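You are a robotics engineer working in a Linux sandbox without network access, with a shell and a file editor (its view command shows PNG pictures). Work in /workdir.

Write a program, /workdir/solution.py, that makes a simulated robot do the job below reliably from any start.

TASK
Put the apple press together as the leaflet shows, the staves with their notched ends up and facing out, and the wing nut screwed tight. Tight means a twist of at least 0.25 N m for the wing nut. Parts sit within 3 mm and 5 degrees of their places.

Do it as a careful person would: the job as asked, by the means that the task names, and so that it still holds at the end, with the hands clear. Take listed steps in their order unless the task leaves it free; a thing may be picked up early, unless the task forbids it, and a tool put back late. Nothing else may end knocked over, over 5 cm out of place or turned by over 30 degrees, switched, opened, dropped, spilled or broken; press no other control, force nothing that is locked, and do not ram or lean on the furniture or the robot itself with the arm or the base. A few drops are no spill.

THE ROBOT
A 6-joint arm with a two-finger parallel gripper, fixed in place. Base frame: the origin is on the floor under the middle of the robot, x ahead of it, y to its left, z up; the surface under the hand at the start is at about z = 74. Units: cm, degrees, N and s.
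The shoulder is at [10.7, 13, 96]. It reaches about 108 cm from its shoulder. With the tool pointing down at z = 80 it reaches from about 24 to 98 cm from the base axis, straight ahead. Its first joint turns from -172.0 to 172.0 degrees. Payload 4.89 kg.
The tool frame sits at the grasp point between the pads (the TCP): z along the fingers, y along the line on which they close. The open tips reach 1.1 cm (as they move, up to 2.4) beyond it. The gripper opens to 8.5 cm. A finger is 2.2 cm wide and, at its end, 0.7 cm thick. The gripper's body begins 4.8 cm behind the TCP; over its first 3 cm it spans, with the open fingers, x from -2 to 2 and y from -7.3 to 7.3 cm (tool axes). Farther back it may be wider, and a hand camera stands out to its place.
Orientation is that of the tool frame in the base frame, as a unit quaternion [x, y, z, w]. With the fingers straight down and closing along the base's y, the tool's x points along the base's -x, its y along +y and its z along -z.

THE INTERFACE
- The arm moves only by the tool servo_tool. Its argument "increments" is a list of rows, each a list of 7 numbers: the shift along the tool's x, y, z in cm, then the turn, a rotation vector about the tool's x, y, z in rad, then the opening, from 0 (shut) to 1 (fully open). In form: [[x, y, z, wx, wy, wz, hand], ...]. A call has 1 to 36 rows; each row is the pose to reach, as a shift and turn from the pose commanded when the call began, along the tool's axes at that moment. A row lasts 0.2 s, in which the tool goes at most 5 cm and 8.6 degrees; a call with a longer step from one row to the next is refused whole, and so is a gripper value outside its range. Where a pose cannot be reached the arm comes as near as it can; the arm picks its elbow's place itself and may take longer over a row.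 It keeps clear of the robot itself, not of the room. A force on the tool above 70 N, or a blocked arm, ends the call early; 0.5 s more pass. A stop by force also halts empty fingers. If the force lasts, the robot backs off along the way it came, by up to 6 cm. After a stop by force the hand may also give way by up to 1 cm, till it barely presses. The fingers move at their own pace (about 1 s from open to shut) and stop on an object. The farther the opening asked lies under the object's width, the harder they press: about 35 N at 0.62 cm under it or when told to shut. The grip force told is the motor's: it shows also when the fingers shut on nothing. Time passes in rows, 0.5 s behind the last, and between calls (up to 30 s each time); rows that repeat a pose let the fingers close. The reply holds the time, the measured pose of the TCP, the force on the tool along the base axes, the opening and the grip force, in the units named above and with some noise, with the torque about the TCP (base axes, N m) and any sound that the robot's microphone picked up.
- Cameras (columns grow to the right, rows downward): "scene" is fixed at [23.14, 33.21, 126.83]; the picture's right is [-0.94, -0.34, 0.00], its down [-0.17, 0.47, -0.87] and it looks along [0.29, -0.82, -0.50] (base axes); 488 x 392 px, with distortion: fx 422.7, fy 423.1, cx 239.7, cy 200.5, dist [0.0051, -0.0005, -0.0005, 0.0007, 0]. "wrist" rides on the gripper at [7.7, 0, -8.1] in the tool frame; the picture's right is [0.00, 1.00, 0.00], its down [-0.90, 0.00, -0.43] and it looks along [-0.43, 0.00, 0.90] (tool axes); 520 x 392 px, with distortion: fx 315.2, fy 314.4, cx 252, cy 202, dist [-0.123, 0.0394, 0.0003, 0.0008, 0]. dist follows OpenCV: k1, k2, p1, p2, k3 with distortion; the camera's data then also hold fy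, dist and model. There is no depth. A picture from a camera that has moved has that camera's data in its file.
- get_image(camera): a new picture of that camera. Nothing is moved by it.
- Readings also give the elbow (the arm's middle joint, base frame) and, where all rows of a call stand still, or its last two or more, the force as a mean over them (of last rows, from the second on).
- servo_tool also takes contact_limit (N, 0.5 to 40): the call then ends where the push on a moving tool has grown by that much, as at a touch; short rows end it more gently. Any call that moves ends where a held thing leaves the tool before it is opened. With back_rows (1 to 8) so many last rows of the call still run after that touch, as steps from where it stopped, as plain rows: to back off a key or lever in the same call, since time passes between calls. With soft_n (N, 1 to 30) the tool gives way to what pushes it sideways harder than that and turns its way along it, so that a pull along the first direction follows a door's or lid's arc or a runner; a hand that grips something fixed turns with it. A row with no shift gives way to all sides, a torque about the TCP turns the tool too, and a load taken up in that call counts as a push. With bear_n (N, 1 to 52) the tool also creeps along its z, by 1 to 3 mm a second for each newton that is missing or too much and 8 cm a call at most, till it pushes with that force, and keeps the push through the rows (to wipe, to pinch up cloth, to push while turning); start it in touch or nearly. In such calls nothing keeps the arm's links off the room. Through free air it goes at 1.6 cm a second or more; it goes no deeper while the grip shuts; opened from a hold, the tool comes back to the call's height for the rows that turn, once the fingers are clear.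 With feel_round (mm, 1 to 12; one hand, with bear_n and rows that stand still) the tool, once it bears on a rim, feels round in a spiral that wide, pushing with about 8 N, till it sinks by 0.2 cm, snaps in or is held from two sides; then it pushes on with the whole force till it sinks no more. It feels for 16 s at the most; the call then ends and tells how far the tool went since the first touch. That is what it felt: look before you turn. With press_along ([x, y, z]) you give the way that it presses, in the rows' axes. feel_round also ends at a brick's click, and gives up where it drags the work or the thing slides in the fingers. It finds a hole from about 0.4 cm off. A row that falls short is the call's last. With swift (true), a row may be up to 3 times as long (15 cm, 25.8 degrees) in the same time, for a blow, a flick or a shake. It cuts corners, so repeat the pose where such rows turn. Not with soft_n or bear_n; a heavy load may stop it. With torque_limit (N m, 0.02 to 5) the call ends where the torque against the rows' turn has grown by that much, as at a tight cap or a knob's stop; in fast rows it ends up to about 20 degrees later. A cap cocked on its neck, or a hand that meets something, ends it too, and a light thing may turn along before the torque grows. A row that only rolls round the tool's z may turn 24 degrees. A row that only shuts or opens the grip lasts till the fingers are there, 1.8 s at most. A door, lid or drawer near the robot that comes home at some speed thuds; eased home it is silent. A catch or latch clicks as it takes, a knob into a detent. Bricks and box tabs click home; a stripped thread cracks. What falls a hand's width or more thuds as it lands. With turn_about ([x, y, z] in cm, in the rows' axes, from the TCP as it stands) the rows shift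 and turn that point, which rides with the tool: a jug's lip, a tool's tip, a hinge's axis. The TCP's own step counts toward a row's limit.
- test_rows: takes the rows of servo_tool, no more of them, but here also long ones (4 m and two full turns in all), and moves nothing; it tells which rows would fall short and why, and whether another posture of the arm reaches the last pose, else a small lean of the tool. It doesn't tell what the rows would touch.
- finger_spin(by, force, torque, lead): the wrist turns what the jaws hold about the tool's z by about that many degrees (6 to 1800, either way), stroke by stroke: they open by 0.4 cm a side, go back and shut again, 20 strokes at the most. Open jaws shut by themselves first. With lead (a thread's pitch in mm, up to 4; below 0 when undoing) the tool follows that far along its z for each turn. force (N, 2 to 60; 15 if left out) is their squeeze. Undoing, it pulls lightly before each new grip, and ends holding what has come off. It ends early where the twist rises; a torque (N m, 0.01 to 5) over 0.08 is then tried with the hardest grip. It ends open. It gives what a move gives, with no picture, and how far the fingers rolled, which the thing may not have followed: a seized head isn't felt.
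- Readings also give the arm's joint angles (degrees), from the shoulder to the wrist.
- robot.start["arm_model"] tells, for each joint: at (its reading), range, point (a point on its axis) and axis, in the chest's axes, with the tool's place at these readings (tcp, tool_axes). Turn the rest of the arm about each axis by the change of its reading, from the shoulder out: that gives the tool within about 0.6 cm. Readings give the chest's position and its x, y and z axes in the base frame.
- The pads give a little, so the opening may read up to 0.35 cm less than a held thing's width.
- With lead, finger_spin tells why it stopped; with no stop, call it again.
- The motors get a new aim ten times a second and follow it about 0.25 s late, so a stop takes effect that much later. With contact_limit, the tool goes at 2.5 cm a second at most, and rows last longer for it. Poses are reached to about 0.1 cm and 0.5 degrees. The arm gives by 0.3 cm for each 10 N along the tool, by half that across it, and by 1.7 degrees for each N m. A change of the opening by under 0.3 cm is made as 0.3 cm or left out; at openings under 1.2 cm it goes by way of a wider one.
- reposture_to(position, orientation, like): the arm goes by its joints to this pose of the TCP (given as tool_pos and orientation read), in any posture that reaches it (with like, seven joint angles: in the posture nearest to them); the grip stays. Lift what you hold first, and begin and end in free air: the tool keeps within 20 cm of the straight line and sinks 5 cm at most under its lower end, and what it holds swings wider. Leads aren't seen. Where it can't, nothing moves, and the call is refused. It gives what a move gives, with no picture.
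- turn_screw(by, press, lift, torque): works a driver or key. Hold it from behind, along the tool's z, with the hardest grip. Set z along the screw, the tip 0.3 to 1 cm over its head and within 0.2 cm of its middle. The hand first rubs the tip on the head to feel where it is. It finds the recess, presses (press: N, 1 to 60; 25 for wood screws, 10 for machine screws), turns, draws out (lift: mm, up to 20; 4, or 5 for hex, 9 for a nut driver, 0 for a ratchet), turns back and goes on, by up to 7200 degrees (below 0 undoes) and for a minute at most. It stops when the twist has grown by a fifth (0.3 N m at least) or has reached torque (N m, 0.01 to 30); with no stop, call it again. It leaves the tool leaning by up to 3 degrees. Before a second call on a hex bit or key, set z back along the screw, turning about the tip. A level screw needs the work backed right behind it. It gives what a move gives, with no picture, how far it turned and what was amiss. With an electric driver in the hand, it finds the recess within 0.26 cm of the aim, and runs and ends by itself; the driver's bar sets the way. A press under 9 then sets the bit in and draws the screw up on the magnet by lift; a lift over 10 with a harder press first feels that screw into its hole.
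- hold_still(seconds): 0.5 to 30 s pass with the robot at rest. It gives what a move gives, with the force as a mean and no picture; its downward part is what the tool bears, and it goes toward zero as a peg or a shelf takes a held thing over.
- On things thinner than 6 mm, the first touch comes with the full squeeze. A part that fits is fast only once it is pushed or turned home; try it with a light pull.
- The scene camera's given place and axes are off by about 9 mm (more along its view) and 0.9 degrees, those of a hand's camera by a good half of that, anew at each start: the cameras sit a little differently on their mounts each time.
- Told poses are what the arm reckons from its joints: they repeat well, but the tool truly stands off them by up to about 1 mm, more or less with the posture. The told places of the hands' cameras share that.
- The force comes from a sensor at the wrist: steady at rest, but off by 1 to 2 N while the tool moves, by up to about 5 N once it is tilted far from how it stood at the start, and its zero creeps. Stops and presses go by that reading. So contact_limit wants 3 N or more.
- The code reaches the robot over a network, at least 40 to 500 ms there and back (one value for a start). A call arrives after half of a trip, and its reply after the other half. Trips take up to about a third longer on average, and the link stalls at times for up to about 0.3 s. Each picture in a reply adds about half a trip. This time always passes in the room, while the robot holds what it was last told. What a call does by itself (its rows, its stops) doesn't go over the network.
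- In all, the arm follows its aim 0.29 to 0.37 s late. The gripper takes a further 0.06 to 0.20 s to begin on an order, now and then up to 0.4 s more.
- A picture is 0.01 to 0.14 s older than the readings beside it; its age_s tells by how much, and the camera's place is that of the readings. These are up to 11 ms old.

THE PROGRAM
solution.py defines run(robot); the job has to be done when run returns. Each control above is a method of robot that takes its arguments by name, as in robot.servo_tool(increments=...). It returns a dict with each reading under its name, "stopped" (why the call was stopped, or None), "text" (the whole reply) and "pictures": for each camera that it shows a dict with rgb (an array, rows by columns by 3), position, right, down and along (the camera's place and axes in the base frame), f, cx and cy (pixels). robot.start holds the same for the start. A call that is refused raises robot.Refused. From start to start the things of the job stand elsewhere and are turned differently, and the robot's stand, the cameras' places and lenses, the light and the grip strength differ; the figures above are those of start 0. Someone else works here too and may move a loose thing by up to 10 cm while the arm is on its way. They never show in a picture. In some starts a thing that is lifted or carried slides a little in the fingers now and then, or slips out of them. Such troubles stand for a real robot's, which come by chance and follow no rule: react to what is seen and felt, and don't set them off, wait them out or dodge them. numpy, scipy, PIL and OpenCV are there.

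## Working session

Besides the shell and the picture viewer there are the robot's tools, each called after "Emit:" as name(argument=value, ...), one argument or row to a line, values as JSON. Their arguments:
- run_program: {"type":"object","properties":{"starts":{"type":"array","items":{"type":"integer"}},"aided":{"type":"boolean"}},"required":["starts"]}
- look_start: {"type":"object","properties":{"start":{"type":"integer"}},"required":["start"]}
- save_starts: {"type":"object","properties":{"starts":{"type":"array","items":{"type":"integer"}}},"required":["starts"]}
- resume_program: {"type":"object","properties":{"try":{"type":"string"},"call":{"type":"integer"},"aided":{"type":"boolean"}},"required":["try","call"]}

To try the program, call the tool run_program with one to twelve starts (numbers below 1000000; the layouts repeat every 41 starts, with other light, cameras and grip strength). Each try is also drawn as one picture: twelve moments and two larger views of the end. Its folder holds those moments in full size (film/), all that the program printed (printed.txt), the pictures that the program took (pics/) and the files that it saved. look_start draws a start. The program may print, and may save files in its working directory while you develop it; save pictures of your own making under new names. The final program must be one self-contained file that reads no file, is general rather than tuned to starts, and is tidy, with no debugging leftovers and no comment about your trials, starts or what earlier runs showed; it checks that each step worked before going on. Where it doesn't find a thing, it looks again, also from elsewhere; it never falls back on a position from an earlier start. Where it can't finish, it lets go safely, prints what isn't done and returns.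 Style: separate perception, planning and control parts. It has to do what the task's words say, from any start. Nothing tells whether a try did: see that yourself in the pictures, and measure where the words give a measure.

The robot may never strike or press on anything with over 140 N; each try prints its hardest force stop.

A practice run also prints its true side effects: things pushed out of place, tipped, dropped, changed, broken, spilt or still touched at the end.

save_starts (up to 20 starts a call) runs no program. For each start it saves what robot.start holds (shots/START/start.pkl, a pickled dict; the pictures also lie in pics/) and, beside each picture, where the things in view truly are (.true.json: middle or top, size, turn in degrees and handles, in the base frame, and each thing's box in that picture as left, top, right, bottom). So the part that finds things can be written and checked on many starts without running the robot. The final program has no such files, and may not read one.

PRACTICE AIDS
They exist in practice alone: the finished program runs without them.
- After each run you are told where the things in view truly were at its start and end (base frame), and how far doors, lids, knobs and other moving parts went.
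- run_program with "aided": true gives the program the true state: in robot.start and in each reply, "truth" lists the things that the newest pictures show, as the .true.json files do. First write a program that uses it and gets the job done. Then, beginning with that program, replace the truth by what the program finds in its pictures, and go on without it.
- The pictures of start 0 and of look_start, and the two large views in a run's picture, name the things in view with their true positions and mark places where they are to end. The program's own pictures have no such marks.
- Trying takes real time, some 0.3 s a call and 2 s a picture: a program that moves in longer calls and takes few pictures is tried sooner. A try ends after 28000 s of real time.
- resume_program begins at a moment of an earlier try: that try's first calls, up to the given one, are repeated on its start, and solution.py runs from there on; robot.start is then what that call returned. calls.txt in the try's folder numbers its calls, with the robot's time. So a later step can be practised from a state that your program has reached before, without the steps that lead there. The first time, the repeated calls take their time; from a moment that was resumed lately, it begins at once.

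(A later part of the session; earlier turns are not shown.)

```bash
cd /workdir/dev; sed -n 115,173p src/b_shapes.py; cat src/d_find.py
```

```text
    return Shape("leaflet", "paper", [Solid([(x, y, z) for x, z in section for y in (-LEAFLET_HALF, LEAFLET_HALF)])])


BASE, STAVE, STRAINER, HOOP = make_base(), make_stave(), make_strainer(), make_hoop()
FOLLOWER, BLOCK, COLLAR, NUT = make_follower(), make_block(), make_collar(), make_nut()
LEAFLET, HOLDER = make_leaflet(), make_holder()
FOLLOWER_ON_SIDE = turn("y", 90 + np.degrees(np.arctan2(DISC_RADIUS - TUBE_RADIUS, TUBE_TOP - DISC_TOP)))

WIDEST = 8.5
PAD_GAP, PAD_HALF, PAD_TIP, PAD_RUBBER, PAD_BACK = 4.228, 1.09, 1.055, 0.14, -2.67
CAMERA_MOUNT = shift(7.675, 0, -8.04) @ turn("y", -25.46) @ turn("z", 90)


def tip_reach(opening):
    """How far the fingertips stand beyond the grasp point."""
    return 5.72 * np.sqrt(1 - ((opening / 2 - 0.57) / 5.72) ** 2) - 3.31


@functools.lru_cache(None)
def make_hand(opening):
    """The gripper in the tool's frame; its bulk takes in the body and the camera."""
    h, tip = opening / 2, tip_reach(opening)
    knuckle = np.radians(46.0 * (1 - opening / WIDEST))
    elbow = (3.06 + 3.17 * np.cos(knuckle - 0.12), -8.3 + 3.17 * np.sin(knuckle - 0.12))

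    def link(side, a, b, half_x, thick):
        ring = circle(thick, count=8)[:, :2]
        return Solid([(x, side * y, z) for y, z in np.r_[ring + a, ring + b] for x in (-half_x, half_x)])

    pads = [box((-1.1, 1.1), (side * h, side * (h + 0.72)), (tip - 3.75, tip)) for side in (1, -1)]
    rest = []
    for side in (1, -1):
        rest += [box((-0.8, 0.8), (side * (h + 0.7), side * (h + 1.4)), (tip - 4.5, tip - 0.8)),
                 link(side, (h + 0.75, tip - 4.45), (h + 2.55, tip - 5.1), 1.35, 0.62),
                 link(side, (h + 2.55, tip - 5.1), elbow, 1.2, 0.7),
                 link(side, (3.06, -8.3), elbow, 1.2, 0.7),
                 link(side, (1.32, -7.7), (h + 0.75, tip - 4.45), 1.95, 0.6)]
    rest.append(box((-2, 2), (-4.3, 4.3), (-9.6, -6.5)))
    behind = [Drum(3.9, -15, -9.5), box((-5.4, -3), (-1.5, 1.5), (-12.8, -8.2)), box((3, 8), (-1.3, 1.3), (-13, -10.3)),
              Solid(carry(shift(8.2, 0, -10.3) @ turn("y", -25.5), box(*[(-1.5, 1.5)] * 3).corners))]
    return Shape("hand", "iron", pads + rest, bulk=pads + rest + behind)


def make_pad_marks():
    """Sharp edges on the two open pads: the tip, the far side, and two of the bright flank."""
    edges = []
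    for side in (1, -1):
        inner, flank = side * PAD_GAP, side * (PAD_GAP + PAD_RUBBER)
        near, far = PAD_TIP - 3.5, PAD_TIP - 0.7
        edges += [((-0.6, inner, PAD_TIP), (0.6, inner, PAD_TIP), (0, 0, -1), (0, -side, 0)),
                  ((-PAD_HALF, inner, near), (-PAD_HALF, inner, far), (1, 0, 0), (0, -side, 0)),
                  ((PAD_HALF, flank, near), (PAD_HALF, flank, far), (0, -side, 0), (1, 0, 0)),
                  ((PAD_HALF, flank + side * 0.1, PAD_BACK), (PAD_HALF, flank + side * 0.55, PAD_BACK),
                   (0, 0, -1), (1, 0, 0))]
    marks = (*np.array(edges, float).swapaxes(0, 1), np.full(len(edges), SHADE))
    return Shape("pads", "iron", [box((-1, 1), (-1, 1), (-30, -29))], [marks], outlined=[])


PAD_MARKS = make_pad_marks()
# =============================================================================
# Perception: finding things on the table
# =============================================================================

AREA = np.array([(-25.0, -125.0), (130.0, 125.0)])
ROBOT_FOOT = 60.0
LAYERS = np.array([0.4, 1.1, 1.9, 3.2, 5.0, 7.0, 8.8, 10.3])


def aim_of(camera):
    """The point just over the table at which a fixed camera looks."""
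    eye, along = np.array(camera["position"]), np.array(camera["along"])
    return eye + along * (TABLE + 6 - eye[2]) / along[2]


def resting(shape, tilt=np.eye(4)):
    """The shape, tilted so, on the table with its middle over the origin."""
    middle, lowest = carry(tilt, shape.middle), carry(tilt, shape.corners)[:, 2].min()
    return shift(-middle[0], -middle[1], TABLE - lowest) @ tilt


class Volume:
    """A grid over a stretch of the table, and where each of its points lies in some pictures."""

    def __init__(self, pictures, low, high, layers=LAYERS, cell=0.5):
        self.low, self.cell, self.layers = np.array(low, float), cell, layers
        self.points = grid(*(np.arange(a, b, cell) for a, b in zip(low, high)), [TABLE])[:, :, 0].astype(np.float32)
        self.views, self.made = [], {}
        for picture in pictures:
            rough = self.points[::8, ::8]
            inside = np.any([picture.within(picture.project(rough + z * UP), -60) for z in layers[[0, -1]]], 0)
            if inside.any():
                window = tuple(slice(max(8 * index.min() - 8, 0), 8 * index.max() + 8) for index in np.nonzero(inside))
                pixels = np.array([picture.project(self.points[window] + z * UP) for z in layers], np.float32)
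                self.views.append((picture, (slice(None), *window), pixels, picture.shows(pixels)))
        self.count = self.votes(lambda picture: np.ones(picture.size[::-1], np.float32))

    def votes(self, map_of):
        """At each point, the sum over the pictures of a map's value."""
        total = np.zeros((len(self.layers), *self.points.shape[:2]), np.float32)
        for picture, window, pixels, shown in self.views:
            total[window] += sample(map_of(picture), pixels) * shown
        return total

    def evidence(self, colour):
        """Near 1 where all pictures show the colour; below zero where they show the bare table."""
        if colour not in self.made:
            votes = self.votes(lambda picture: picture.map(colour))
            if colour != "steel":
                votes -= self.votes(lambda picture: picture.map("empty") * (1 - picture.map(colour)))
            self.made[colour] = votes / (self.count + 0.3)
        return self.made[colour]

    def candidates(self, shape, rest, headings, count):
        """The likeliest poses of a shape that lies on the table as rest says."""
        evidence = self.evidence(shape.colour)
        span = np.arange(-1, 1.001, 1 / np.ceil((shape.radius + 2) / self.cell))
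        span *= self.cell / (span[1] - span[0])
        scores = np.zeros((len(headings), *evidence.shape[1:]), np.float32)
        for score, heading in zip(scores, headings):
            around = carry(inverse(turn("z", heading) @ rest), grid(span, span, TABLE + self.layers))
            distance = shape.distance(around)
            inside = (distance < 0.15) & (distance > -3.0)
            shell = (distance > 0.8) & (distance < 2.0) & inside.any((0, 1))
            for k in np.nonzero(inside.any((0, 1)))[0]:
                score += cv2.filter2D(evidence[k], -1, np.float32(inside[..., k] / inside.sum()))
                score -= cv2.filter2D(evidence[k].clip(0), -1, np.float32(0.7 * shell[..., k] / shell.sum()))
        best, found = scores.max(0), []
        peaks = np.argwhere((best == ndimage.maximum_filter(best, 5)) & (best > 0.08))
        for i, j in peaks[np.argsort(-best[tuple(peaks.T)])][:count]:
            found.append(flat(*self.points[i, j, :2], headings[scores[:, i, j].argmax()], 0) @ rest)
        return found


def belied(thing, pictures, others, least):
    """Whether the pictures should show the thing well, but have less than a share of its edges in place."""
    good, total = np.sum([Edges(picture, thing, 3, others).agreement(2) for picture in pictures] + [(0, 0)], axis=0)
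    log("    support %s %.2f of %d" % (thing.shape.name, good / max(total, 1), total))  #D
    return total > 50 and good < least * total


def in_view(thing, pictures):
    return [picture for picture in pictures if picture.within(picture.project(thing.middle), -40)]


def spun(pose, shape, degrees):
    """The pose turned about the upright through the shape's middle."""
    middle = shift(*carry(pose, shape.middle))
    return middle @ turn("z", degrees) @ inverse(middle) @ pose


def turned_about_middle(shape, axis, degrees):
    return shift(*shape.middle) @ turn(axis, degrees) @ shift(*-shape.middle)


def best_fit(shape, poses, pictures, others=(), reaches=(5, 3, 2), play=STANDING):
    """Fits the shape from each pose; returns the best thing, and the share of its edges that is seen."""
    fits = []
    for pose in poses:
        thing = Thing(shape, pose)
        showing = in_view(thing, pictures)
        fits.append((thing, fit(thing, showing, play, reaches, others) if showing else 0))
    return max(fits, key=lambda found: found[1], default=(None, 0))


def room_at(points, things):
    """The distance of each point from the nearest of the things; below zero inside one."""
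    distances = [thing.shape.distance(carry(inverse(thing.pose), points)) for thing in things]
    return np.min(distances, 0) if things else np.full(points.shape[:-1], 99.0)


def overlaps(thing, others):
    inner = (thing.shape.corners + thing.shape.middle) / 2
    return room_at(carry(thing.pose, np.r_[inner, thing.shape.middle[None]]), others).min() < -0.1


Look = namedtuple("Look", "headings spins reaches")
ROUND, TWOFOLD, ALL_WAYS = (0,), range(0, 180, 10), range(0, 360, 10)
LOOKS = {
    LEAFLET: Look(range(0, 360, 6), (0, 180), (25, 15, 8, 4, 2)),
    HOLDER: Look(TWOFOLD, (0,), (8, 5, 3, 2)),
    FOLLOWER: Look(ROUND, (0,), (6, 3, 2)),
    BLOCK: Look(TWOFOLD, (0,), (6, 3, 2)),
    HOOP: Look(TWOFOLD, (0, -7, 7, -14, 14), (6, 4, 3, 2)),
    STRAINER: Look(ROUND, (0, 11, 22, 33), (5, 3, 2)),
    COLLAR: Look(ROUND, (0,), (6, 3, 2)),
    NUT: Look(ALL_WAYS, (0, 180), (6, 3, 2)),
    STAVE: Look(TWOFOLD, (0, -20, 20, 180, 160, 200), (6, 4, 3, 2)),
}


def usual_rest(shape):
    return resting(shape, turn("x", 90 * (shape is NUT)))


def find(shape, volume, pictures, others, number=1, least=0.4):
    """Finds up to a number of things of one shape, at rest on the table, that are not among the others."""
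    look, found, kept = LOOKS[shape], [], []
    for pose in volume.candidates(shape, usual_rest(shape), look.headings, 2 * number + 3):
        if not overlaps(Thing(shape, pose), others):
            poses = [spun(pose, shape, degrees) for degrees in look.spins]
            found.append(best_fit(shape, poses, pictures, others, look.reaches))
    for thing, share in sorted(found, key=lambda pair: -pair[1]):
        if share > least and len(kept) < number and not overlaps(thing, [*others, *kept]):
            kept.append(thing)
    return kept


def promise(picture, shape, others):
    """A map: 1 where the shape's colour shows and no known thing explains it, below 0 where the shape can't be."""
    explained, covered = picture.map("hand").copy(), picture.map("hand").copy()
    for thing in others:
        mask = picture.paint(thing.shape, thing.pose)
        alike = thing.shape.colour in (shape.colour, "paper")
        covered = np.maximum(covered, mask)
        explained = np.maximum(explained, mask if alike else mask * (picture.map(thing.shape.colour) > 0.3))
    colour = picture.map(shape.colour)
    if shape.colour == "steel":
        colour = cv2.morphologyEx(colour, cv2.MORPH_CLOSE, np.ones((13, 13), np.uint8))
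    else:
        colour = np.where(cv2.dilate(explained, np.ones((5, 5), np.uint8)) > 0, np.minimum(colour, 0), colour)
    possible = np.max([picture.map(shape.colour), colour, covered], 0)
    away = cv2.distanceTransform(np.uint8(possible < 0.5), cv2.DIST_L2, 3)
    return cv2.blur(colour, (3, 3)) - np.minimum(away / 4, 2)


OTHER_RESTS = {
    STAVE: [turn("y", 90), turn("y", -90), turn("x", 90), turn("x", -90), turn("x", 180)],
    STRAINER: [turn("x", 180)],
    FOLLOWER: [FOLLOWER_ON_SIDE],
    BLOCK: [turn("x", 90), turn("y", 90)],
    NUT: [np.eye(4), turn("x", -90)],
}


def rests_near(thing):
    """The poses in which a thing would be at rest on the table, about where it is and pointing as it does."""
    poses = []
    for rest in [usual_rest(thing.shape), *(resting(thing.shape, tilt) for tilt in OTHER_RESTS.get(thing.shape, ()))]:
        axis = turn("y", -90 * (abs(rest[2, 2]) < 0.7))
        heading = heading_of(thing.pose @ axis) - heading_of(rest @ axis)
        poses += [flat(*thing.middle[:2], heading + half, 0) @ rest for half in (0, 180)]
    return poses


class Hunt:
    """The search for one thing about a point, however it may lie."""

    def __init__(self, shape, pictures, others, point, clutter=()):
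        self.shape, self.pictures, self.others, self.area = shape, pictures, others, (point[:2] - 32, point[:2] + 32)
        self.maps = {picture: promise(picture, shape, others) for picture in pictures}
        skin = np.concatenate([solid.skin(0.8) for solid in shape.solids])
        self.skin = np.random.default_rng(0).permutation(skin)[:80]
        self.volume = Volume(pictures, *self.area, np.arange(0.4, 24, 0.8), 0.8)
        self.cells = self.volume.points + self.volume.layers[:, None, None, None] * UP
        self.room = room_at(self.cells, [*others, *clutter])

    def worth(self, points):
        """How well sets of points cover the promise of the pictures and keep out of other things."""
        index = (points - self.cells[0, 0, 0])[..., [2, 0, 1]].reshape(-1, 3).T / self.volume.cell
        room = ndimage.map_coordinates(self.room, index, order=1, mode="nearest").reshape(points.shape[:-1])
        worth = 4 * room.clip(-1, 0)
        for picture, values in self.maps.items():
            pixels = picture.project(points)
            worth += sample(values, pixels) * picture.within(pixels) / len(self.maps)
        return worth.mean(-1)

    def swarm(self):
        """Poses of any tilt that have much worth, found by trial from the cells where the promise is greatest."""
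        random, skin = np.random.default_rng(0), self.skin - self.shape.middle
        votes = self.volume.votes(self.maps.get) * (self.room > 0.2)
        seeds = self.cells[votes > max(1.2, 0.6 * votes.max())]
        if not len(seeds):
            return []

        def rated(turns, middles):
            points = skin @ turns.swapaxes(-1, -2) + middles[..., None, :]
            lift = np.clip(TABLE - points[..., 2].min(-1), 0, None)[..., None] * UP
            return self.worth(points + lift[..., None, :]), turns, middles + lift

        turns = Rotation.from_quat(random.normal(size=(8000, 4))).as_matrix()
        anchors = np.einsum("ijk,ik->ij", turns, random.choice(skin, len(turns)))
        worth, turns, middles = rated(turns, random.choice(seeds, len(turns)) - anchors)
        best = np.argsort(-worth)[:40]
        turns, middles = turns[best], middles[best]
        for size in np.geomspace(1.0, 0.1, 24):
            steps = size * random.normal(size=(40, 24, 6)) * (np.arange(24) > 0)[:, None]
            nudges = Rotation.from_rotvec(0.3 * steps[..., 3:].reshape(-1, 3)).as_matrix().reshape(40, 24, 3, 3)
            tried = rated(nudges @ turns[:, None], middles[:, None] + 0.7 * steps[..., :3])
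            worth, turns, middles = (values[np.arange(40), tried[0].argmax(1)] for values in tried)
        poses = []
        for k in np.argsort(-worth):
            pose = frame(turns[k], middles[k]) @ shift(*-self.shape.middle)
            if not any(gap(pose, other)[0] < 1.5 and gap(pose, other)[1] < 25 for other in poses):
                poses.append(pose)
        return poses[:5]

    def fits(self, poses, play):
        """The fits from these poses that the pictures bear out and that rest on something, with their marks."""
        found = []
        for pose in poses:
            thing, share = best_fit(self.shape, [pose], self.pictures, self.others, (6, 4, 3, 2), play)
            points = carry(thing.pose, 0.9 * self.skin + 0.1 * self.shape.middle)
            worth, room = self.worth(points), np.minimum(room_at(points, self.others), points[:, 2] - TABLE)
            if share > 0.4 and worth > 0.08 and -0.7 < room.min() < 0.9:
                thing.note = "%.2f %.2f %.2f" % (share, worth, room.min())  #D
                thing.play = play
                found.append((share + 0.2 * worth + 0.03 * thing.pose[2, 2] + 0.05 * (play is STANDING), thing))
        return sorted(found, key=lambda pair: -pair[0])

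    def result(self, guesses=()):
        """The thing, or None if it is not there."""
        shape, look = self.shape, LOOKS[self.shape]
        usual = Volume(self.pictures, *self.area).candidates(shape, usual_rest(shape), look.headings, 12)
        usual = [pose for pose in usual if not overlaps(Thing(shape, pose), self.others)][:2]
        usual = [spun(pose, shape, degrees) for pose in usual for degrees in look.spins]
        tilted = [*guesses, *self.swarm()]
        flips = [turned_about_middle(shape, axis, angle) for axis, angle in zip("xxyz", (0, 180, 180, 180))]
        nudges = [turned_about_middle(shape, axis, angle) for axis in "xyz" for angle in (-30, -12, 12, 30)]
        free = self.fits(usual + [pose @ flip for pose in tilted for flip in flips], ANY_WAY)
        leads = [thing for _, thing in free[:1]] + [Thing(shape, pose) for pose in tilted[:2]]
        lying = self.fits(usual + [pose for lead in leads for pose in rests_near(lead)], STANDING)
        for changes in (nudges, flips, nudges):
            if free and not (lying and lying[0][0] > 1.0):
                free += self.fits([free[0][1].pose @ change for change in changes], ANY_WAY)
                free.sort(key=lambda pair: -pair[0])
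        thing = max(lying + free, key=lambda pair: pair[0], default=(0, None))[1]
        if thing:  #D
            log("  hunt %s %.2f" % (shape.name, max(m for m, _ in lying + free)), thing.middle, "down", thing.pose[2, :3], "free" * (thing.play is ANY_WAY), thing.note)  #D
        if thing and (thing.play is ANY_WAY or lean_of(thing.pose @ inverse(usual_rest(shape))) > 5):
            thing.askew = self.pictures
        return thing


FAST = np.array([0.08, 0.06, 0.08, 0.01, 0.01, 0.01])
SLACK = np.array([0.3, 0.06, 0.3, 0.01, 0.08, 0.01])


class Load(Thing):
    """A part between the fingers; its pose is in the tool's frame."""

    def __init__(self, shape, pose, width):
        super().__init__(shape, pose)
        self.width = width

    def turn_round(self, picture, others):
        """Turns a stave that is held by its head round, if that is what the picture shows; returns whether it is."""
        other = self.pose @ shift(STAVE_HEAD) @ turn("z", 180) @ shift(-STAVE_HEAD)
        shares = [fit(Thing(STAVE, pose), [picture], FAST, (3, 2), others, held=True) for pose in (self.pose, other)]
        if shares[1] > max(shares[0] + 0.1, 0.35):
            self.pose = other
        return self.pose is other

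    def follow(self, picture, others, doubt=1.0):
        """Follows the part if it has slid down or swung between the pads; returns the share of it that is seen.

        The fit is less exact than the pose known from the grasp, so a change has to be clear, by the doubt.
        """
        down = -picture.tool[2, :3] * [1, 0, 1]

        def sight(depth, angle, play, reaches):
            seen = Thing(self.shape, shift(*depth * down) @ turn("y", angle) @ self.pose)
            return fit(seen, [picture], play, reaches, others, held=True, pivot=inverse(self.pose)[:3, 3]), seen

        options = [(sight(0, 0, FAST, (3, 2))[0], self.pose)]
        for depth in np.arange(0.2, 1.7, 0.2):
            share, seen = sight(depth, 0, FAST, (4, 2))
            options.append((share - 0.05 * doubt, shift(*((seen.middle - self.middle) @ down) * down) @ self.pose))
        for depth, angle in itertools.product((0, 0.5), (0, -5, 5, -12, 12)):
            share, seen = sight(depth, angle, SLACK, (6, 3, 2))
            options.append((share - 0.15 * doubt, seen.pose))
        share, pose = max(options, key=lambda option: option[0])
        log("  held %.2f %.2f %.2f" % (options[0][0], max(o[0] for o in options[1:9]), max(o[0] for o in options[9:])), loc(self.pose, pose))  #D
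        self.pose = pose
        overlay("%04d_held" % picture.time, picture, [], [self], others)  #D
        return share


def table_in(pictures):
    """The upright prism over the table's top."""
    volume = Volume(pictures, *AREA, layers=np.ones(1), cell=2.0)
    bare = volume.votes(lambda picture: cv2.blur(picture.map("table"), (5, 5)))[0] > 0.6
    patches = ndimage.label(ndimage.binary_opening(bare, np.ones((3, 3))))[0]
    top = volume.points[patches == np.bincount(patches[patches > 0], minlength=2).argmax()]
    return Solid(np.r_[top - 50 * UP, top + 50 * UP])


class Clutter:
    """Whatever else stands on the table or behind it: the space that no picture shows as empty or as a known thing."""

    def __init__(self, pictures, known, table):
        self.cell, heights = 2.0, np.arange(1.0, 40, 2.0)
        volume = Volume(pictures, *AREA, layers=heights, cell=self.cell)

        def unexplained(picture):
            mask = picture.map("empty").copy()
            for thing in known:
                picture.paint(thing.shape, thing.pose, mask)
            return 1 - cv2.dilate(cv2.blur(mask, (3, 3)), np.ones((7, 7), np.uint8))

        empty = volume.votes(lambda picture: cv2.blur(picture.map("empty"), (7, 7))) > 0.8
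        foot = (volume.votes(unexplained)[0] > 0.6) & ~empty[0]
        reach = np.linalg.norm(volume.points[..., :2], axis=2, keepdims=True).clip(1)
        nearer = volume.points * (1 - 12 * np.array([1, 1, 0]) / reach)
        foot &= (np.minimum(table.distance(volume.points), table.distance(nearer)) < -1) & (reach[..., 0] > ROBOT_FOOT)
        filled = ndimage.binary_opening(foot, np.ones((2, 2))) & ~np.logical_or.accumulate(empty, 0)
        filled[0, 0, 0] = True
        self.field = (ndimage.distance_transform_edt(~filled) - 1) * self.cell
        self.origin = np.array([TABLE + heights[0], *AREA[0]])

    def distance(self, points):
        index = (points[..., [2, 0, 1]] - self.origin) / self.cell
        above = np.maximum(index[..., 0] - len(self.field) + 1, 0) * self.cell
        found = ndimage.map_coordinates(self.field, index.reshape(-1, 3).T, order=1, mode="nearest")
        return found.reshape(above.shape) + above
```

```bash
cd /workdir/dev; sed -n 1,400p src/e_plan.py
```

```text
# =============================================================================
# Planning: the arm's joints, room to move, grasps and routes
# =============================================================================

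SHOULDER = np.array([6.0, 0.0, 96.0])
UPPER_ARM, FOREARM, WRIST_SIDE, WRIST_DROP, HAND_LENGTH = 42.5, 39.22, 13.39, 10.0, 24.2
JOINT_LOW = np.array([-113.0, -85.0, 5.0, -55.0, 12.0, -172.0])
JOINT_HIGH = np.array([150.0, 105.0, 158.0, 255.0, 165.0, 172.0])
FAR = 4.0
STAND_OFF = 9.0


def swing_axes(swing):
    zero = np.zeros_like(swing)
    return np.stack([np.cos(swing), np.sin(swing), zero], -1), np.stack([-np.sin(swing), np.cos(swing), zero], -1)


def arm_at(joints):
    """For rows of six joint angles: the tool's poses, and the elbow and the three wrist joints."""
    swing, lift, bend, pitch, yaw, roll = np.radians(joints).T[..., None]
    out, side = swing_axes(swing[:, 0])
    elbow = SHOULDER + UPPER_ARM * (np.sin(lift) * out + np.cos(lift) * UP)
    first = elbow + FOREARM * (np.sin(lift + bend) * out + np.cos(lift + bend) * UP)
    slope = lift + bend - pitch
    ahead = np.cos(slope) * out - np.sin(slope) * UP
    second = first + WRIST_SIDE * side
    third = second + WRIST_DROP * ahead
    z = np.cos(yaw) * side - np.sin(yaw) * (np.cos(slope) * UP + np.sin(slope) * out)
    x = -np.cos(roll) * ahead - np.sin(roll) * np.cross(z, ahead)
    poses = np.tile(np.eye(4), (len(joints), 1, 1))
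    poses[:, :3] = np.stack([x, np.cross(z, x), z, third + HAND_LENGTH * z], -1)
    return poses, (elbow, first, second, third)


def joints_for(poses):
    """The joint angles, elbow up, for each of the tool's poses; NaN where it is out of reach."""
    x, z = poses[:, :3, 0], poses[:, :3, 2]
    third = poses[:, :3, 3] - HAND_LENGTH * z - SHOULDER
    with np.errstate(invalid="ignore", divide="ignore"):
        swing = np.arctan2(third[:, 1], third[:, 0]) - np.arcsin(WRIST_SIDE / np.hypot(third[:, 0], third[:, 1]))
        out, side = swing_axes(swing)
        ahead = unit(np.cross(z, side))
        first = third - WRIST_DROP * ahead
        along, up = (first * out).sum(1), first[:, 2]
        bend = np.arccos((along ** 2 + up ** 2 - UPPER_ARM ** 2 - FOREARM ** 2) / (2 * UPPER_ARM * FOREARM))
        lift = np.arctan2(along, up) - np.arctan2(FOREARM * np.sin(bend), UPPER_ARM + FOREARM * np.cos(bend))
        slope = np.arctan2(-ahead[:, 2], (ahead * out).sum(1))
        roll = np.arctan2(-(x * np.cross(z, ahead)).sum(1), -(x * ahead).sum(1))
        joints = np.degrees(np.c_[swing, lift, bend, lift + bend - slope, np.arccos((z * side).sum(1)), roll])
        joints[~((joints > JOINT_LOW) & (joints < JOINT_HIGH)).all(1)] = np.nan
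    return joints


def strain(joints):
    """How near each posture is to the ends of the joints' ranges."""
    room = np.minimum(joints - JOINT_LOW, JOINT_HIGH - joints)
    return (np.clip(1 - room / [12, 10, 30, 30, 35, 12], 0, 1) ** 2).sum(1)


def arm_balls(joints):
    """Balls that cover the arm behind the gripper, and how far they and the hand keep from the robot itself."""
    poses, (elbow, first, second, third) = arm_at(joints)
    side, z = (second - first) / WRIST_SIDE, poses[:, :3, 2]

    def chain(a, b, count):
        return a[:, None] + (b - a)[:, None] * np.linspace(0, 1, count)[:, None]

    upper = chain(SHOULDER + 13.8 * side, elbow + 13.8 * side, 8)
    fore = chain(elbow, first, 9)
    wrist = np.concatenate([chain(first - 2 * side, second, 4), chain(second, third, 3)], 1)
    hand = chain(third - 2 * z, third + 9 * z, 4)
    balls = np.concatenate([upper, fore, wrist, hand], 1)
    radii = np.repeat([6.5, 5.0, 5.0, 4.8], [8, 9, 7, 4])
    corners = np.array([(8.2, 0, -10.3), (0, 5, -7), (0, -5, -7), (0, 0, 0), (-3.5, 0, -10.5), (0, 0, -12)])
    outer = np.concatenate([corners @ poses[:, :3, :3].swapaxes(1, 2) + poses[:, None, :3, 3], hand], 1)
    column = np.broadcast_to(SHOULDER + np.outer(np.arange(-40, 8, 6), UP), (len(joints), 8, 3))
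    inner = np.concatenate([upper, fore, column], 1)
    apart = np.linalg.norm(outer[:, :, None] - inner[:, None], axis=-1)
    apart -= np.repeat([3.0, 4.5], [6, 4])[:, None] + np.repeat([7.0, 5.0, 11.0], [8, 9, 8])
    return balls, radii, apart.min((1, 2))


class Cloud:
    """Points on the skin of some solids, in bunches, for quick tests of distance."""

    def __init__(self, solids, spacing=1.0):
        points = np.concatenate([solid.skin(spacing) for solid in solids])
        bunches = [points[np.unique(np.round(points / 0.35), axis=0, return_index=True)[1]]]
        while len(bunches[0]) > 40:
            ordered = [bunch[np.argsort(bunch[:, np.ptp(bunch, axis=0).argmax()])] for bunch in bunches]
            bunches = [half for bunch in ordered for half in np.array_split(bunch, 2)]
        self.points = np.array([np.resize(bunch, (len(bunches[0]), 3)) for bunch in bunches])
        self.centres = (self.points.min(1) + self.points.max(1)) / 2
        self.radii = np.linalg.norm(self.points - self.centres[:, None], axis=2).max(1)

    def distance(self, poses, things):
        """For each pose of the cloud, its distance to the nearest of the things, up to FAR."""
        least = np.full(len(poses), FAR)
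        for thing in things:
            local = (inverse(thing.pose) @ poses)[:, :3].swapaxes(1, 2)
            rough = thing.shape.distance(self.centres @ local[:, :3] + local[:, 3:])
            bound = np.minimum(least, (rough + self.radii).min(1) + 1e-6)
            pose, bunch = np.nonzero(rough - self.radii < bound[:, None])
            fine = thing.shape.distance(self.points[bunch] @ local[pose, :3] + local[pose, 3:])
            np.minimum.at(least, pose, fine.min(1))
        return least


@functools.lru_cache(None)
def hand_cloud(opening):
    return Cloud(make_hand(opening).bulk)


@functools.lru_cache(None)
def shape_cloud(shape):
    return Cloud(shape.bulk)


TABLE_TOP = Thing(Shape("table", "table", [box((-300, 300), (-300, 300), (-50, 0))]), flat(0, 0))


def clearances(poses, opening, things, own=()):
    """For each pose of the tool: its joints, the room between robot and things, and that to the table and own.

    The room is below zero where the pose is out of reach.
    """
    joints = joints_for(poses)
    room, under = np.full((2, len(poses)), -1.0)
    live = np.nonzero(~np.isnan(joints[:, 0]))[0]
    cloud = hand_cloud(round(min(opening, WIDEST), 1))
    under[live] = cloud.distance(poses[live], [TABLE_TOP, *own])
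    live = live[under[live] > -0.5]
    if len(live):
        balls, radii, least = arm_balls(joints[live])
        least = np.where(least > 0, FAR, -1)
        for thing in [TABLE_TOP, *things]:
            least = np.minimum(least, (thing.shape.distance(carry(inverse(thing.pose), balls)) - radii).min(1))
        room[live] = np.minimum(least, cloud.distance(poses[live], things))
    return joints, room, under


Grasp = namedtuple("Grasp", "pose width cost berth", defaults=[2.4])


def pinches(lowest, closing, down, width, tilts, cost=0.0, best=0.0):
    """Grasps that close along an axis, leaning about it from down, with the pads reaching as far as lowest."""
    closing, down = np.array(closing, float), np.array(down, float)
    across = np.cross(closing, down)
    grasps = []
    for tilt, sign in itertools.product(tilts, (1, -1)):
        s, c = np.sin(np.radians(tilt)), np.cos(np.radians(tilt))
        z, y = c * down - s * across, sign * closing
        tip = lowest - 1.1 * abs(s) * down - 1.2 * s * across
        pose = frame(np.c_[np.cross(y, z), y, z], tip - tip_reach(width) * z)
        grasps.append(Grasp(pose, width, cost + (abs(abs(tilt) - best) / 30) ** 2))
    return grasps


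def either_side(heights, depth, closing, down, *details):
    """Pinches at some heights of a part that lies on one side or the other, reaching a depth past its axis."""
    return [grasp for height in heights for way in (down, -down)
            for grasp in pinches(height * UP + depth * way, closing, way, *details)]


def camera_low(grasps):
    """The grasps in which the camera is on the lower side of the hand, and sees what hangs under it."""
    return [grasp for grasp in grasps if grasp.pose[2, 0] < 0]


def both_ways(*tilts):
    return sorted({sign * tilt for tilt in tilts for sign in (1, -1)})


def spins(step_degrees):
    return np.array([turn("z", angle) for angle in np.arange(0, 360, step_degrees)])


class Handling:
    """How a part may be held.

    grasps are for putting it on the press, others only for setting it down elsewhere, upright or else
    in one of the tilts; turns leave it looking the same; it comes down on its place from the height entry.
    In cramped places each grasp may also be made with the fingers less far apart.
    """

    def __init__(self, grasps, others, turns, entry, tilts=()):
        cramped = [grasp._replace(cost=grasp.cost + 2, berth=0.9) for grasp in grasps + others]
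        self.grasps, self.turns, self.entry, self.tilts = grasps + others + cramped, turns, entry, tilts
        self.final = np.arange(len(self.grasps)) < len(grasps)


X, Y, Z = np.eye(3)
HANDLING = {
    STAVE: Handling(
        camera_low(pinches((STAVE_HEAD, 0, 8.9), X, -Z, 1.05, both_ways(8, 16, 24, 32, 40), best=24)),
        pinches((STAVE_HEAD, 0, 8.9), X, -Z, 1.05, both_ways(0, 52, 64, 76), 0.3)
        + pinches((0, 0, 7.8), Y, -Z, 3.8, both_ways(0, 12, 24, 36, 48, 60, 72, 84), 0.3)
        + either_side([7.0], 0.48, Y, X, 3.8, both_ways(0, 20, 35, 45, 55), 0.3, 45)
        + either_side([1.3, 3.0, 5.0, 9.3], 0.48, Y, X, 3.8, both_ways(0, 22, 45), 1.0, 22)
        + either_side([2.0, 5.5], 0.6, X, Y, 1.4, both_ways(0, 25, 50), 1.0)
        + pinches((0, 0, 2.0), X, Z, 1.4, both_ways(0, 25, 50), 1.0)
        + pinches((0, 0, 1.7), Y, Z, 3.8, both_ways(0, 20, 40, 60, 75), 2.0)
        + pinches((STAVE_HEAD, 0, 9.4), Y, -Z, 3.8, both_ways(0, 20, 40, 60, 72), 2.0),
        spins(360), RING_TOP - FLOOR, [turn("y", 90), turn("y", -90), turn("x", 90), turn("x", -90)]),
    STRAINER: Handling(
        pinches((0, 0, 0.6), X, -Z, 2.4, (32, 38, 44, 50, 56), best=38),
        pinches((0, 0, 0.6), X, -Z, 2.4, (0, 15, 64)) + pinches((0, 2.8, 0.19), Z, -Y, 0.38, (0,), 2.0),
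        spins(15), SPINDLE_TOP - FLOOR, [turn("x", 45)]),
    HOOP: Handling(
        pinches((8.3, 0, 0.2), Y, -Z, 1.35, (0, -12, -24, -36, -48), best=12), [], spins(180), 2.5),
    FOLLOWER: Handling(
        pinches((0, 0, 7.0), X, -Z, 2.95, (20, 28, 36, 44, 52), best=24),
        pinches((0, 0, 6.0), X, -Z, 2.95, (0, 20, 40, 55, 65, 72, 80, 88, 100, 113, 130)), spins(15), 14.5,
        [FOLLOWER_ON_SIDE]),
    BLOCK: Handling(
        pinches((0, 0, 0.5), Y, -Z, 4.2, both_ways(0, 12, 24, 36, 48)),
        pinches((0, 0.5, 1.17), Z, -Y, 2.35, both_ways(0, 20), 2.0), spins(180), 5.3, [turn("x", 48), turn("x", 132)]),
    COLLAR: Handling(
        pinches((0, 0, 0.15), X, -Z, 3.7, (0, 12, 24, 36)),
        pinches((0, 0, 0.15), X, -Z, 3.7, (48, 56)), spins(15), 2.9),
    NUT: Handling(
        pinches((0, 0, 1.0), X, -Z, NUT_SPAN, (0,)),
        either_side([2.06], 1.03, X, Y, NUT_SPAN, both_ways(0, 30, 38, 45, 52), 0.0, 45)
        + either_side([1.55], 1.03, X, Y, NUT_SPAN, both_ways(38, 45, 52), 2.0, 45)
        + either_side([1.0], 0.55, Z, Y, 2.0, (0,), 2.0)
        + pinches((0, 0, 2.9), X, Z, NUT_SPAN, both_ways(0, 20), 2.0) + pinches((0, 0, 1.8), Y, Z, 2.3, (0,), 2.0),
        spins(180), SPINDLE_TOP - THREAD_START, [turn("x", 90), turn("x", -90), turn("x", 180)]),
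}


def jaws_round(grasp, taking):
    """The opening with which the hand comes to a part or leaves it."""
    return min(grasp.width + (grasp.berth if taking else min(grasp.berth, 1.2)), WIDEST)


def grasp_costs(shape, pose, things, shunned, taking, rise, usable):
    """For each usable grasp and each turn of a part at this pose, the cost of taking or leaving it there.

    Poses of the tool like those shunned cost more.
    """
    handling = HANDLING[shape]
    costs = np.full((len(handling.grasps), len(handling.turns)), np.inf)
    backs = np.array([shift(z=-back) for back in (0, 2, 4.5, STAND_OFF)])
    rises = np.array([shift(z=height) for height in np.linspace(0, rise, int(rise / 2.5) + 2)[1:]])
    for width, berth in {(grasp.width, grasp.berth) for grasp in handling.grasps}:
        chosen = [k for k, grasp in enumerate(handling.grasps)
                  if usable[k] and (grasp.width, grasp.berth) == (width, berth)]
        if not chosen:
            continue
        tools = (pose @ handling.turns @ np.array([handling.grasps[k].pose for k in chosen])[:, None]).reshape(-1, 4, 4)
        opening = jaws_round(handling.grasps[chosen[0]], taking)
        stages = [(np.eye(4), back, opening, [Thing(shape, pose)]) for back in backs]
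        stages += [(up, np.eye(4), width, []) for up in rises]
        live, worst = np.arange(len(tools)), np.zeros(len(tools))
        for up, back, jaws, own in stages:
            joints, room, under = clearances(up @ tools[live] @ back, jaws, things, own)
            if own and not back[2, 3]:
                first = np.full((len(tools), 6), np.nan)
                first[live] = joints
            cost = 2 * strain(joints) + 4 * np.clip(1 - room / 2, 0, 1) ** 2 + 6 * (room < 0.25)
            worst[live] = np.maximum(worst[live], cost)
            live = live[(room > 0.25 * (berth > 1)) & (under > 0.08) & (np.abs(joints - first[live]).max(1) < 90)]
        found = np.full(len(tools), np.inf)
        found[live] = worst[live]
        for other in shunned:
            near = np.linalg.norm((tools - other)[:, :3, 3], axis=1) < 2.5
            found += 4 * (near & ((tools * other)[:, :3, :3].sum((1, 2)) > 2.85))
        costs[chosen] = found.reshape(len(chosen), -1)
    return costs + np.array([grasp.cost / 2 for grasp in handling.grasps])[:, None]


def straight(start, goal, spacing=2.0):
    distance, angle = gap(start, goal)
    count = int(np.ceil(max(distance / spacing, angle / (1.9 * spacing), 1e-9)))
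    return np.array([between(start, goal, (k + 1) / count) for k in range(count)])


def sweep(start, goal):
    """The tool's poses while the joints go evenly from one posture to another."""
    a, b = joints_for(np.array([start, goal]))
    if np.abs(a - b).max() < 1e-6:
        return goal[None]
    poses = arm_at(np.linspace(a, b, 400))[0]
    moved = np.linalg.norm(np.diff(poses[:, :3, 3], axis=0), axis=1)
    turned = np.degrees(np.linalg.norm(np.diff(poses[:, :3, :3], axis=0), axis=(1, 2)) / np.sqrt(2))
    way = np.cumsum(np.maximum(moved / 1.7, turned / 3.2))
    picked = np.searchsorted(way, np.linspace(0, way[-1], int(way[-1]) + 2)[1:-1])
    return np.concatenate([poses[picked + 1], goal[None]])


def aloft(pose, height):
    """The pose raised to a height, and drawn in or out as far as it takes to be in easy reach."""
    if pose[2, 3] >= height:
        return pose
    out = unit((pose[:3, 3] - SHOULDER) * [1, 1, 0])
    pulls = np.array([0, -1, 1, -2, 2, -4, 4, -6, 6, -9, 9, -12, 12, -16, -20])
    poses = np.array([shift(*(pull * out + (height - pose[2, 3]) * UP)) @ pose for pull in pulls])
    joints = joints_for(poses)
    cost = np.nan_to_num(np.abs(pulls) + 3 * strain(joints), nan=np.inf)
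    return poses[cost.argmin()] if np.isfinite(cost.min()) else None


def passable(path, opening, things, held, margin):
    """Whether robot and load keep the margin along a path; straight above its ends less will do."""
    path = path[int(np.isnan(joints_for(path[:1])).any()):]  # it may begin at the very end of the reach
    joints, room, under = clearances(path, opening, things)
    if np.isnan(joints).any() or np.abs(np.diff(joints, axis=0)).max() > 30:
        return False
    rooms = [room, under]
    if held:
        rooms.append(shape_cloud(held.shape).distance(path @ held.pose, [TABLE_TOP, *things]))
    steps = np.diff(path, axis=0)
    lengths = np.linalg.norm(steps[:, :2, 3], axis=1) + 3 * np.linalg.norm(steps[:, :3, :3], axis=(1, 2))
    way = np.r_[0, np.cumsum(lengths)]
    for room in rooms:
        ends = np.minimum(min(room[0], 1) - 0.3 + 0.2 * way, min(room[-1], 1) - 0.3 + 0.2 * (way[-1] - way))
        if (room < np.minimum(margin, ends)).any():
            return False
    return True


def routes(start, goal, opening, things, held=None):
    """Yields free paths between two poses: the low and direct ones first."""
    def vias():
        for height in (0, *((83, 87) if held else ()), 92, 97, 102, 107, 112, 118):
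            yield aloft(start, height), aloft(goal, height)
        for rise, height in itertools.product((5, 10), (102, 110, 118)):
            ends = [raised(pose, np.clip(height - pose[2, 3], 0, rise)) for pose in (start, goal)]
            yield ends[0], aloft(start, height), aloft(goal, height), ends[1]
        joints = joints_for(np.array([start, goal]))
        for height, lift, bend in itertools.product((0, 100, 108, 116), (-5, -25), (85, 105)):
            tucked = [arm_at(np.array([[q[0], lift, bend, lift + bend + 10, 90, q[5]]]))[0][0] for q in joints]
            yield aloft(start, height), *tucked, aloft(goal, height)

    for margin in (3.0, 1.5):
        for via in vias():
            if any(pose is None for pose in via) or np.isnan(joints_for(np.array(via))).any():
                continue
            legs = [straight(start, via[0]), *map(sweep, via, via[1:]), straight(via[-1], goal)]
            if passable(np.concatenate([start[None], *legs]), opening, things, held, margin):
                yield np.concatenate([leg[(len(leg) - 1) % 2::2] for leg in legs])


def view_of(point, distance, heading, dip):
    """The tool's pose at which the camera looks at a point, toward a heading and so far below level."""
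    return shift(*point) @ turn("z", heading + 90) @ turn("x", 90 + dip) @ shift(z=-distance) @ inverse(CAMERA_MOUNT)


def bearing(points):
    return np.degrees(np.arctan2(points[..., 1] - SHOULDER[1], points[..., 0] - SHOULDER[0]))


def survey_views(middle):
    """Views from high above anything on the table, on arcs about the robot either side of a bearing."""
    arcs = [(33, 124, 72, side) for side in (-22, 9, 40)]
    arcs += [(radius, 122, 66, side) for radius, side in ((56, 38), (68, 24), (56, 10), (68, -4), (56, -18), (68, -30))]
    views = []
    for radius, height, dip, side in arcs:
        heading = max(middle + side, -90)
        views.append(view_of(carry(flat(*SHOULDER[:2], heading, 0), (radius, 0, height)), 0, heading, dip))
    return views


def views_near(point, distance, heading, dip):
    """Views of a point that are in easy reach, those most like the one asked for first."""
    options = list(itertools.product((0, 6, 12, 20), (0, -25, 25, -50, 50, -80, 80, 180), (0, -12, 12, -24)))
    poses = np.array([view_of(point, distance + far, heading + side, dip + up) for far, side, up in options])
    cost = np.abs(options) @ [0.08, 0.02, 0.05] + 3 * strain(joints_for(poses))
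    return poses[np.argsort(cost)[:np.isfinite(cost).sum()]]


Move = namedtuple("Move", "grasp hold target entry final cost")
EASY = 6.0


def turned(move, spin):
    """The same move of the hand for a part that is turned by the inverse of a spin about its own axis."""
    return move._replace(hold=spin @ move.hold, target=move.target @ inverse(spin))


def levelling(part):
    """The turn about its axis that levels the wings of a nut on its side, which rests at any small roll."""
    if part.shape is not NUT or abs(part.pose[2, 2]) > 0.5:
        return np.eye(4)
    return turn("z", wrap(np.degrees(np.arctan2(-part.pose[2, 0], part.pose[2, 1])), 180))


def cut_off(part, things):
    """Whether the things leave no easy way to take a part."""
    every = np.ones(len(HANDLING[part.shape].grasps), bool)
    return grasp_costs(part.shape, part.pose @ levelling(part), things, (), True, 2.5, every).min() > EASY


def peril(points, table):
    """The cost of handling a part at these points, so near to the table's edge."""
    return (np.clip(table.distance(points) + 29, 0, None) / 5.5) ** 2


def carries(start, goal, opening, things, held, table):
    """Yields free paths for a load; one that hangs near the table's edge is drawn inward before it is raised."""
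```

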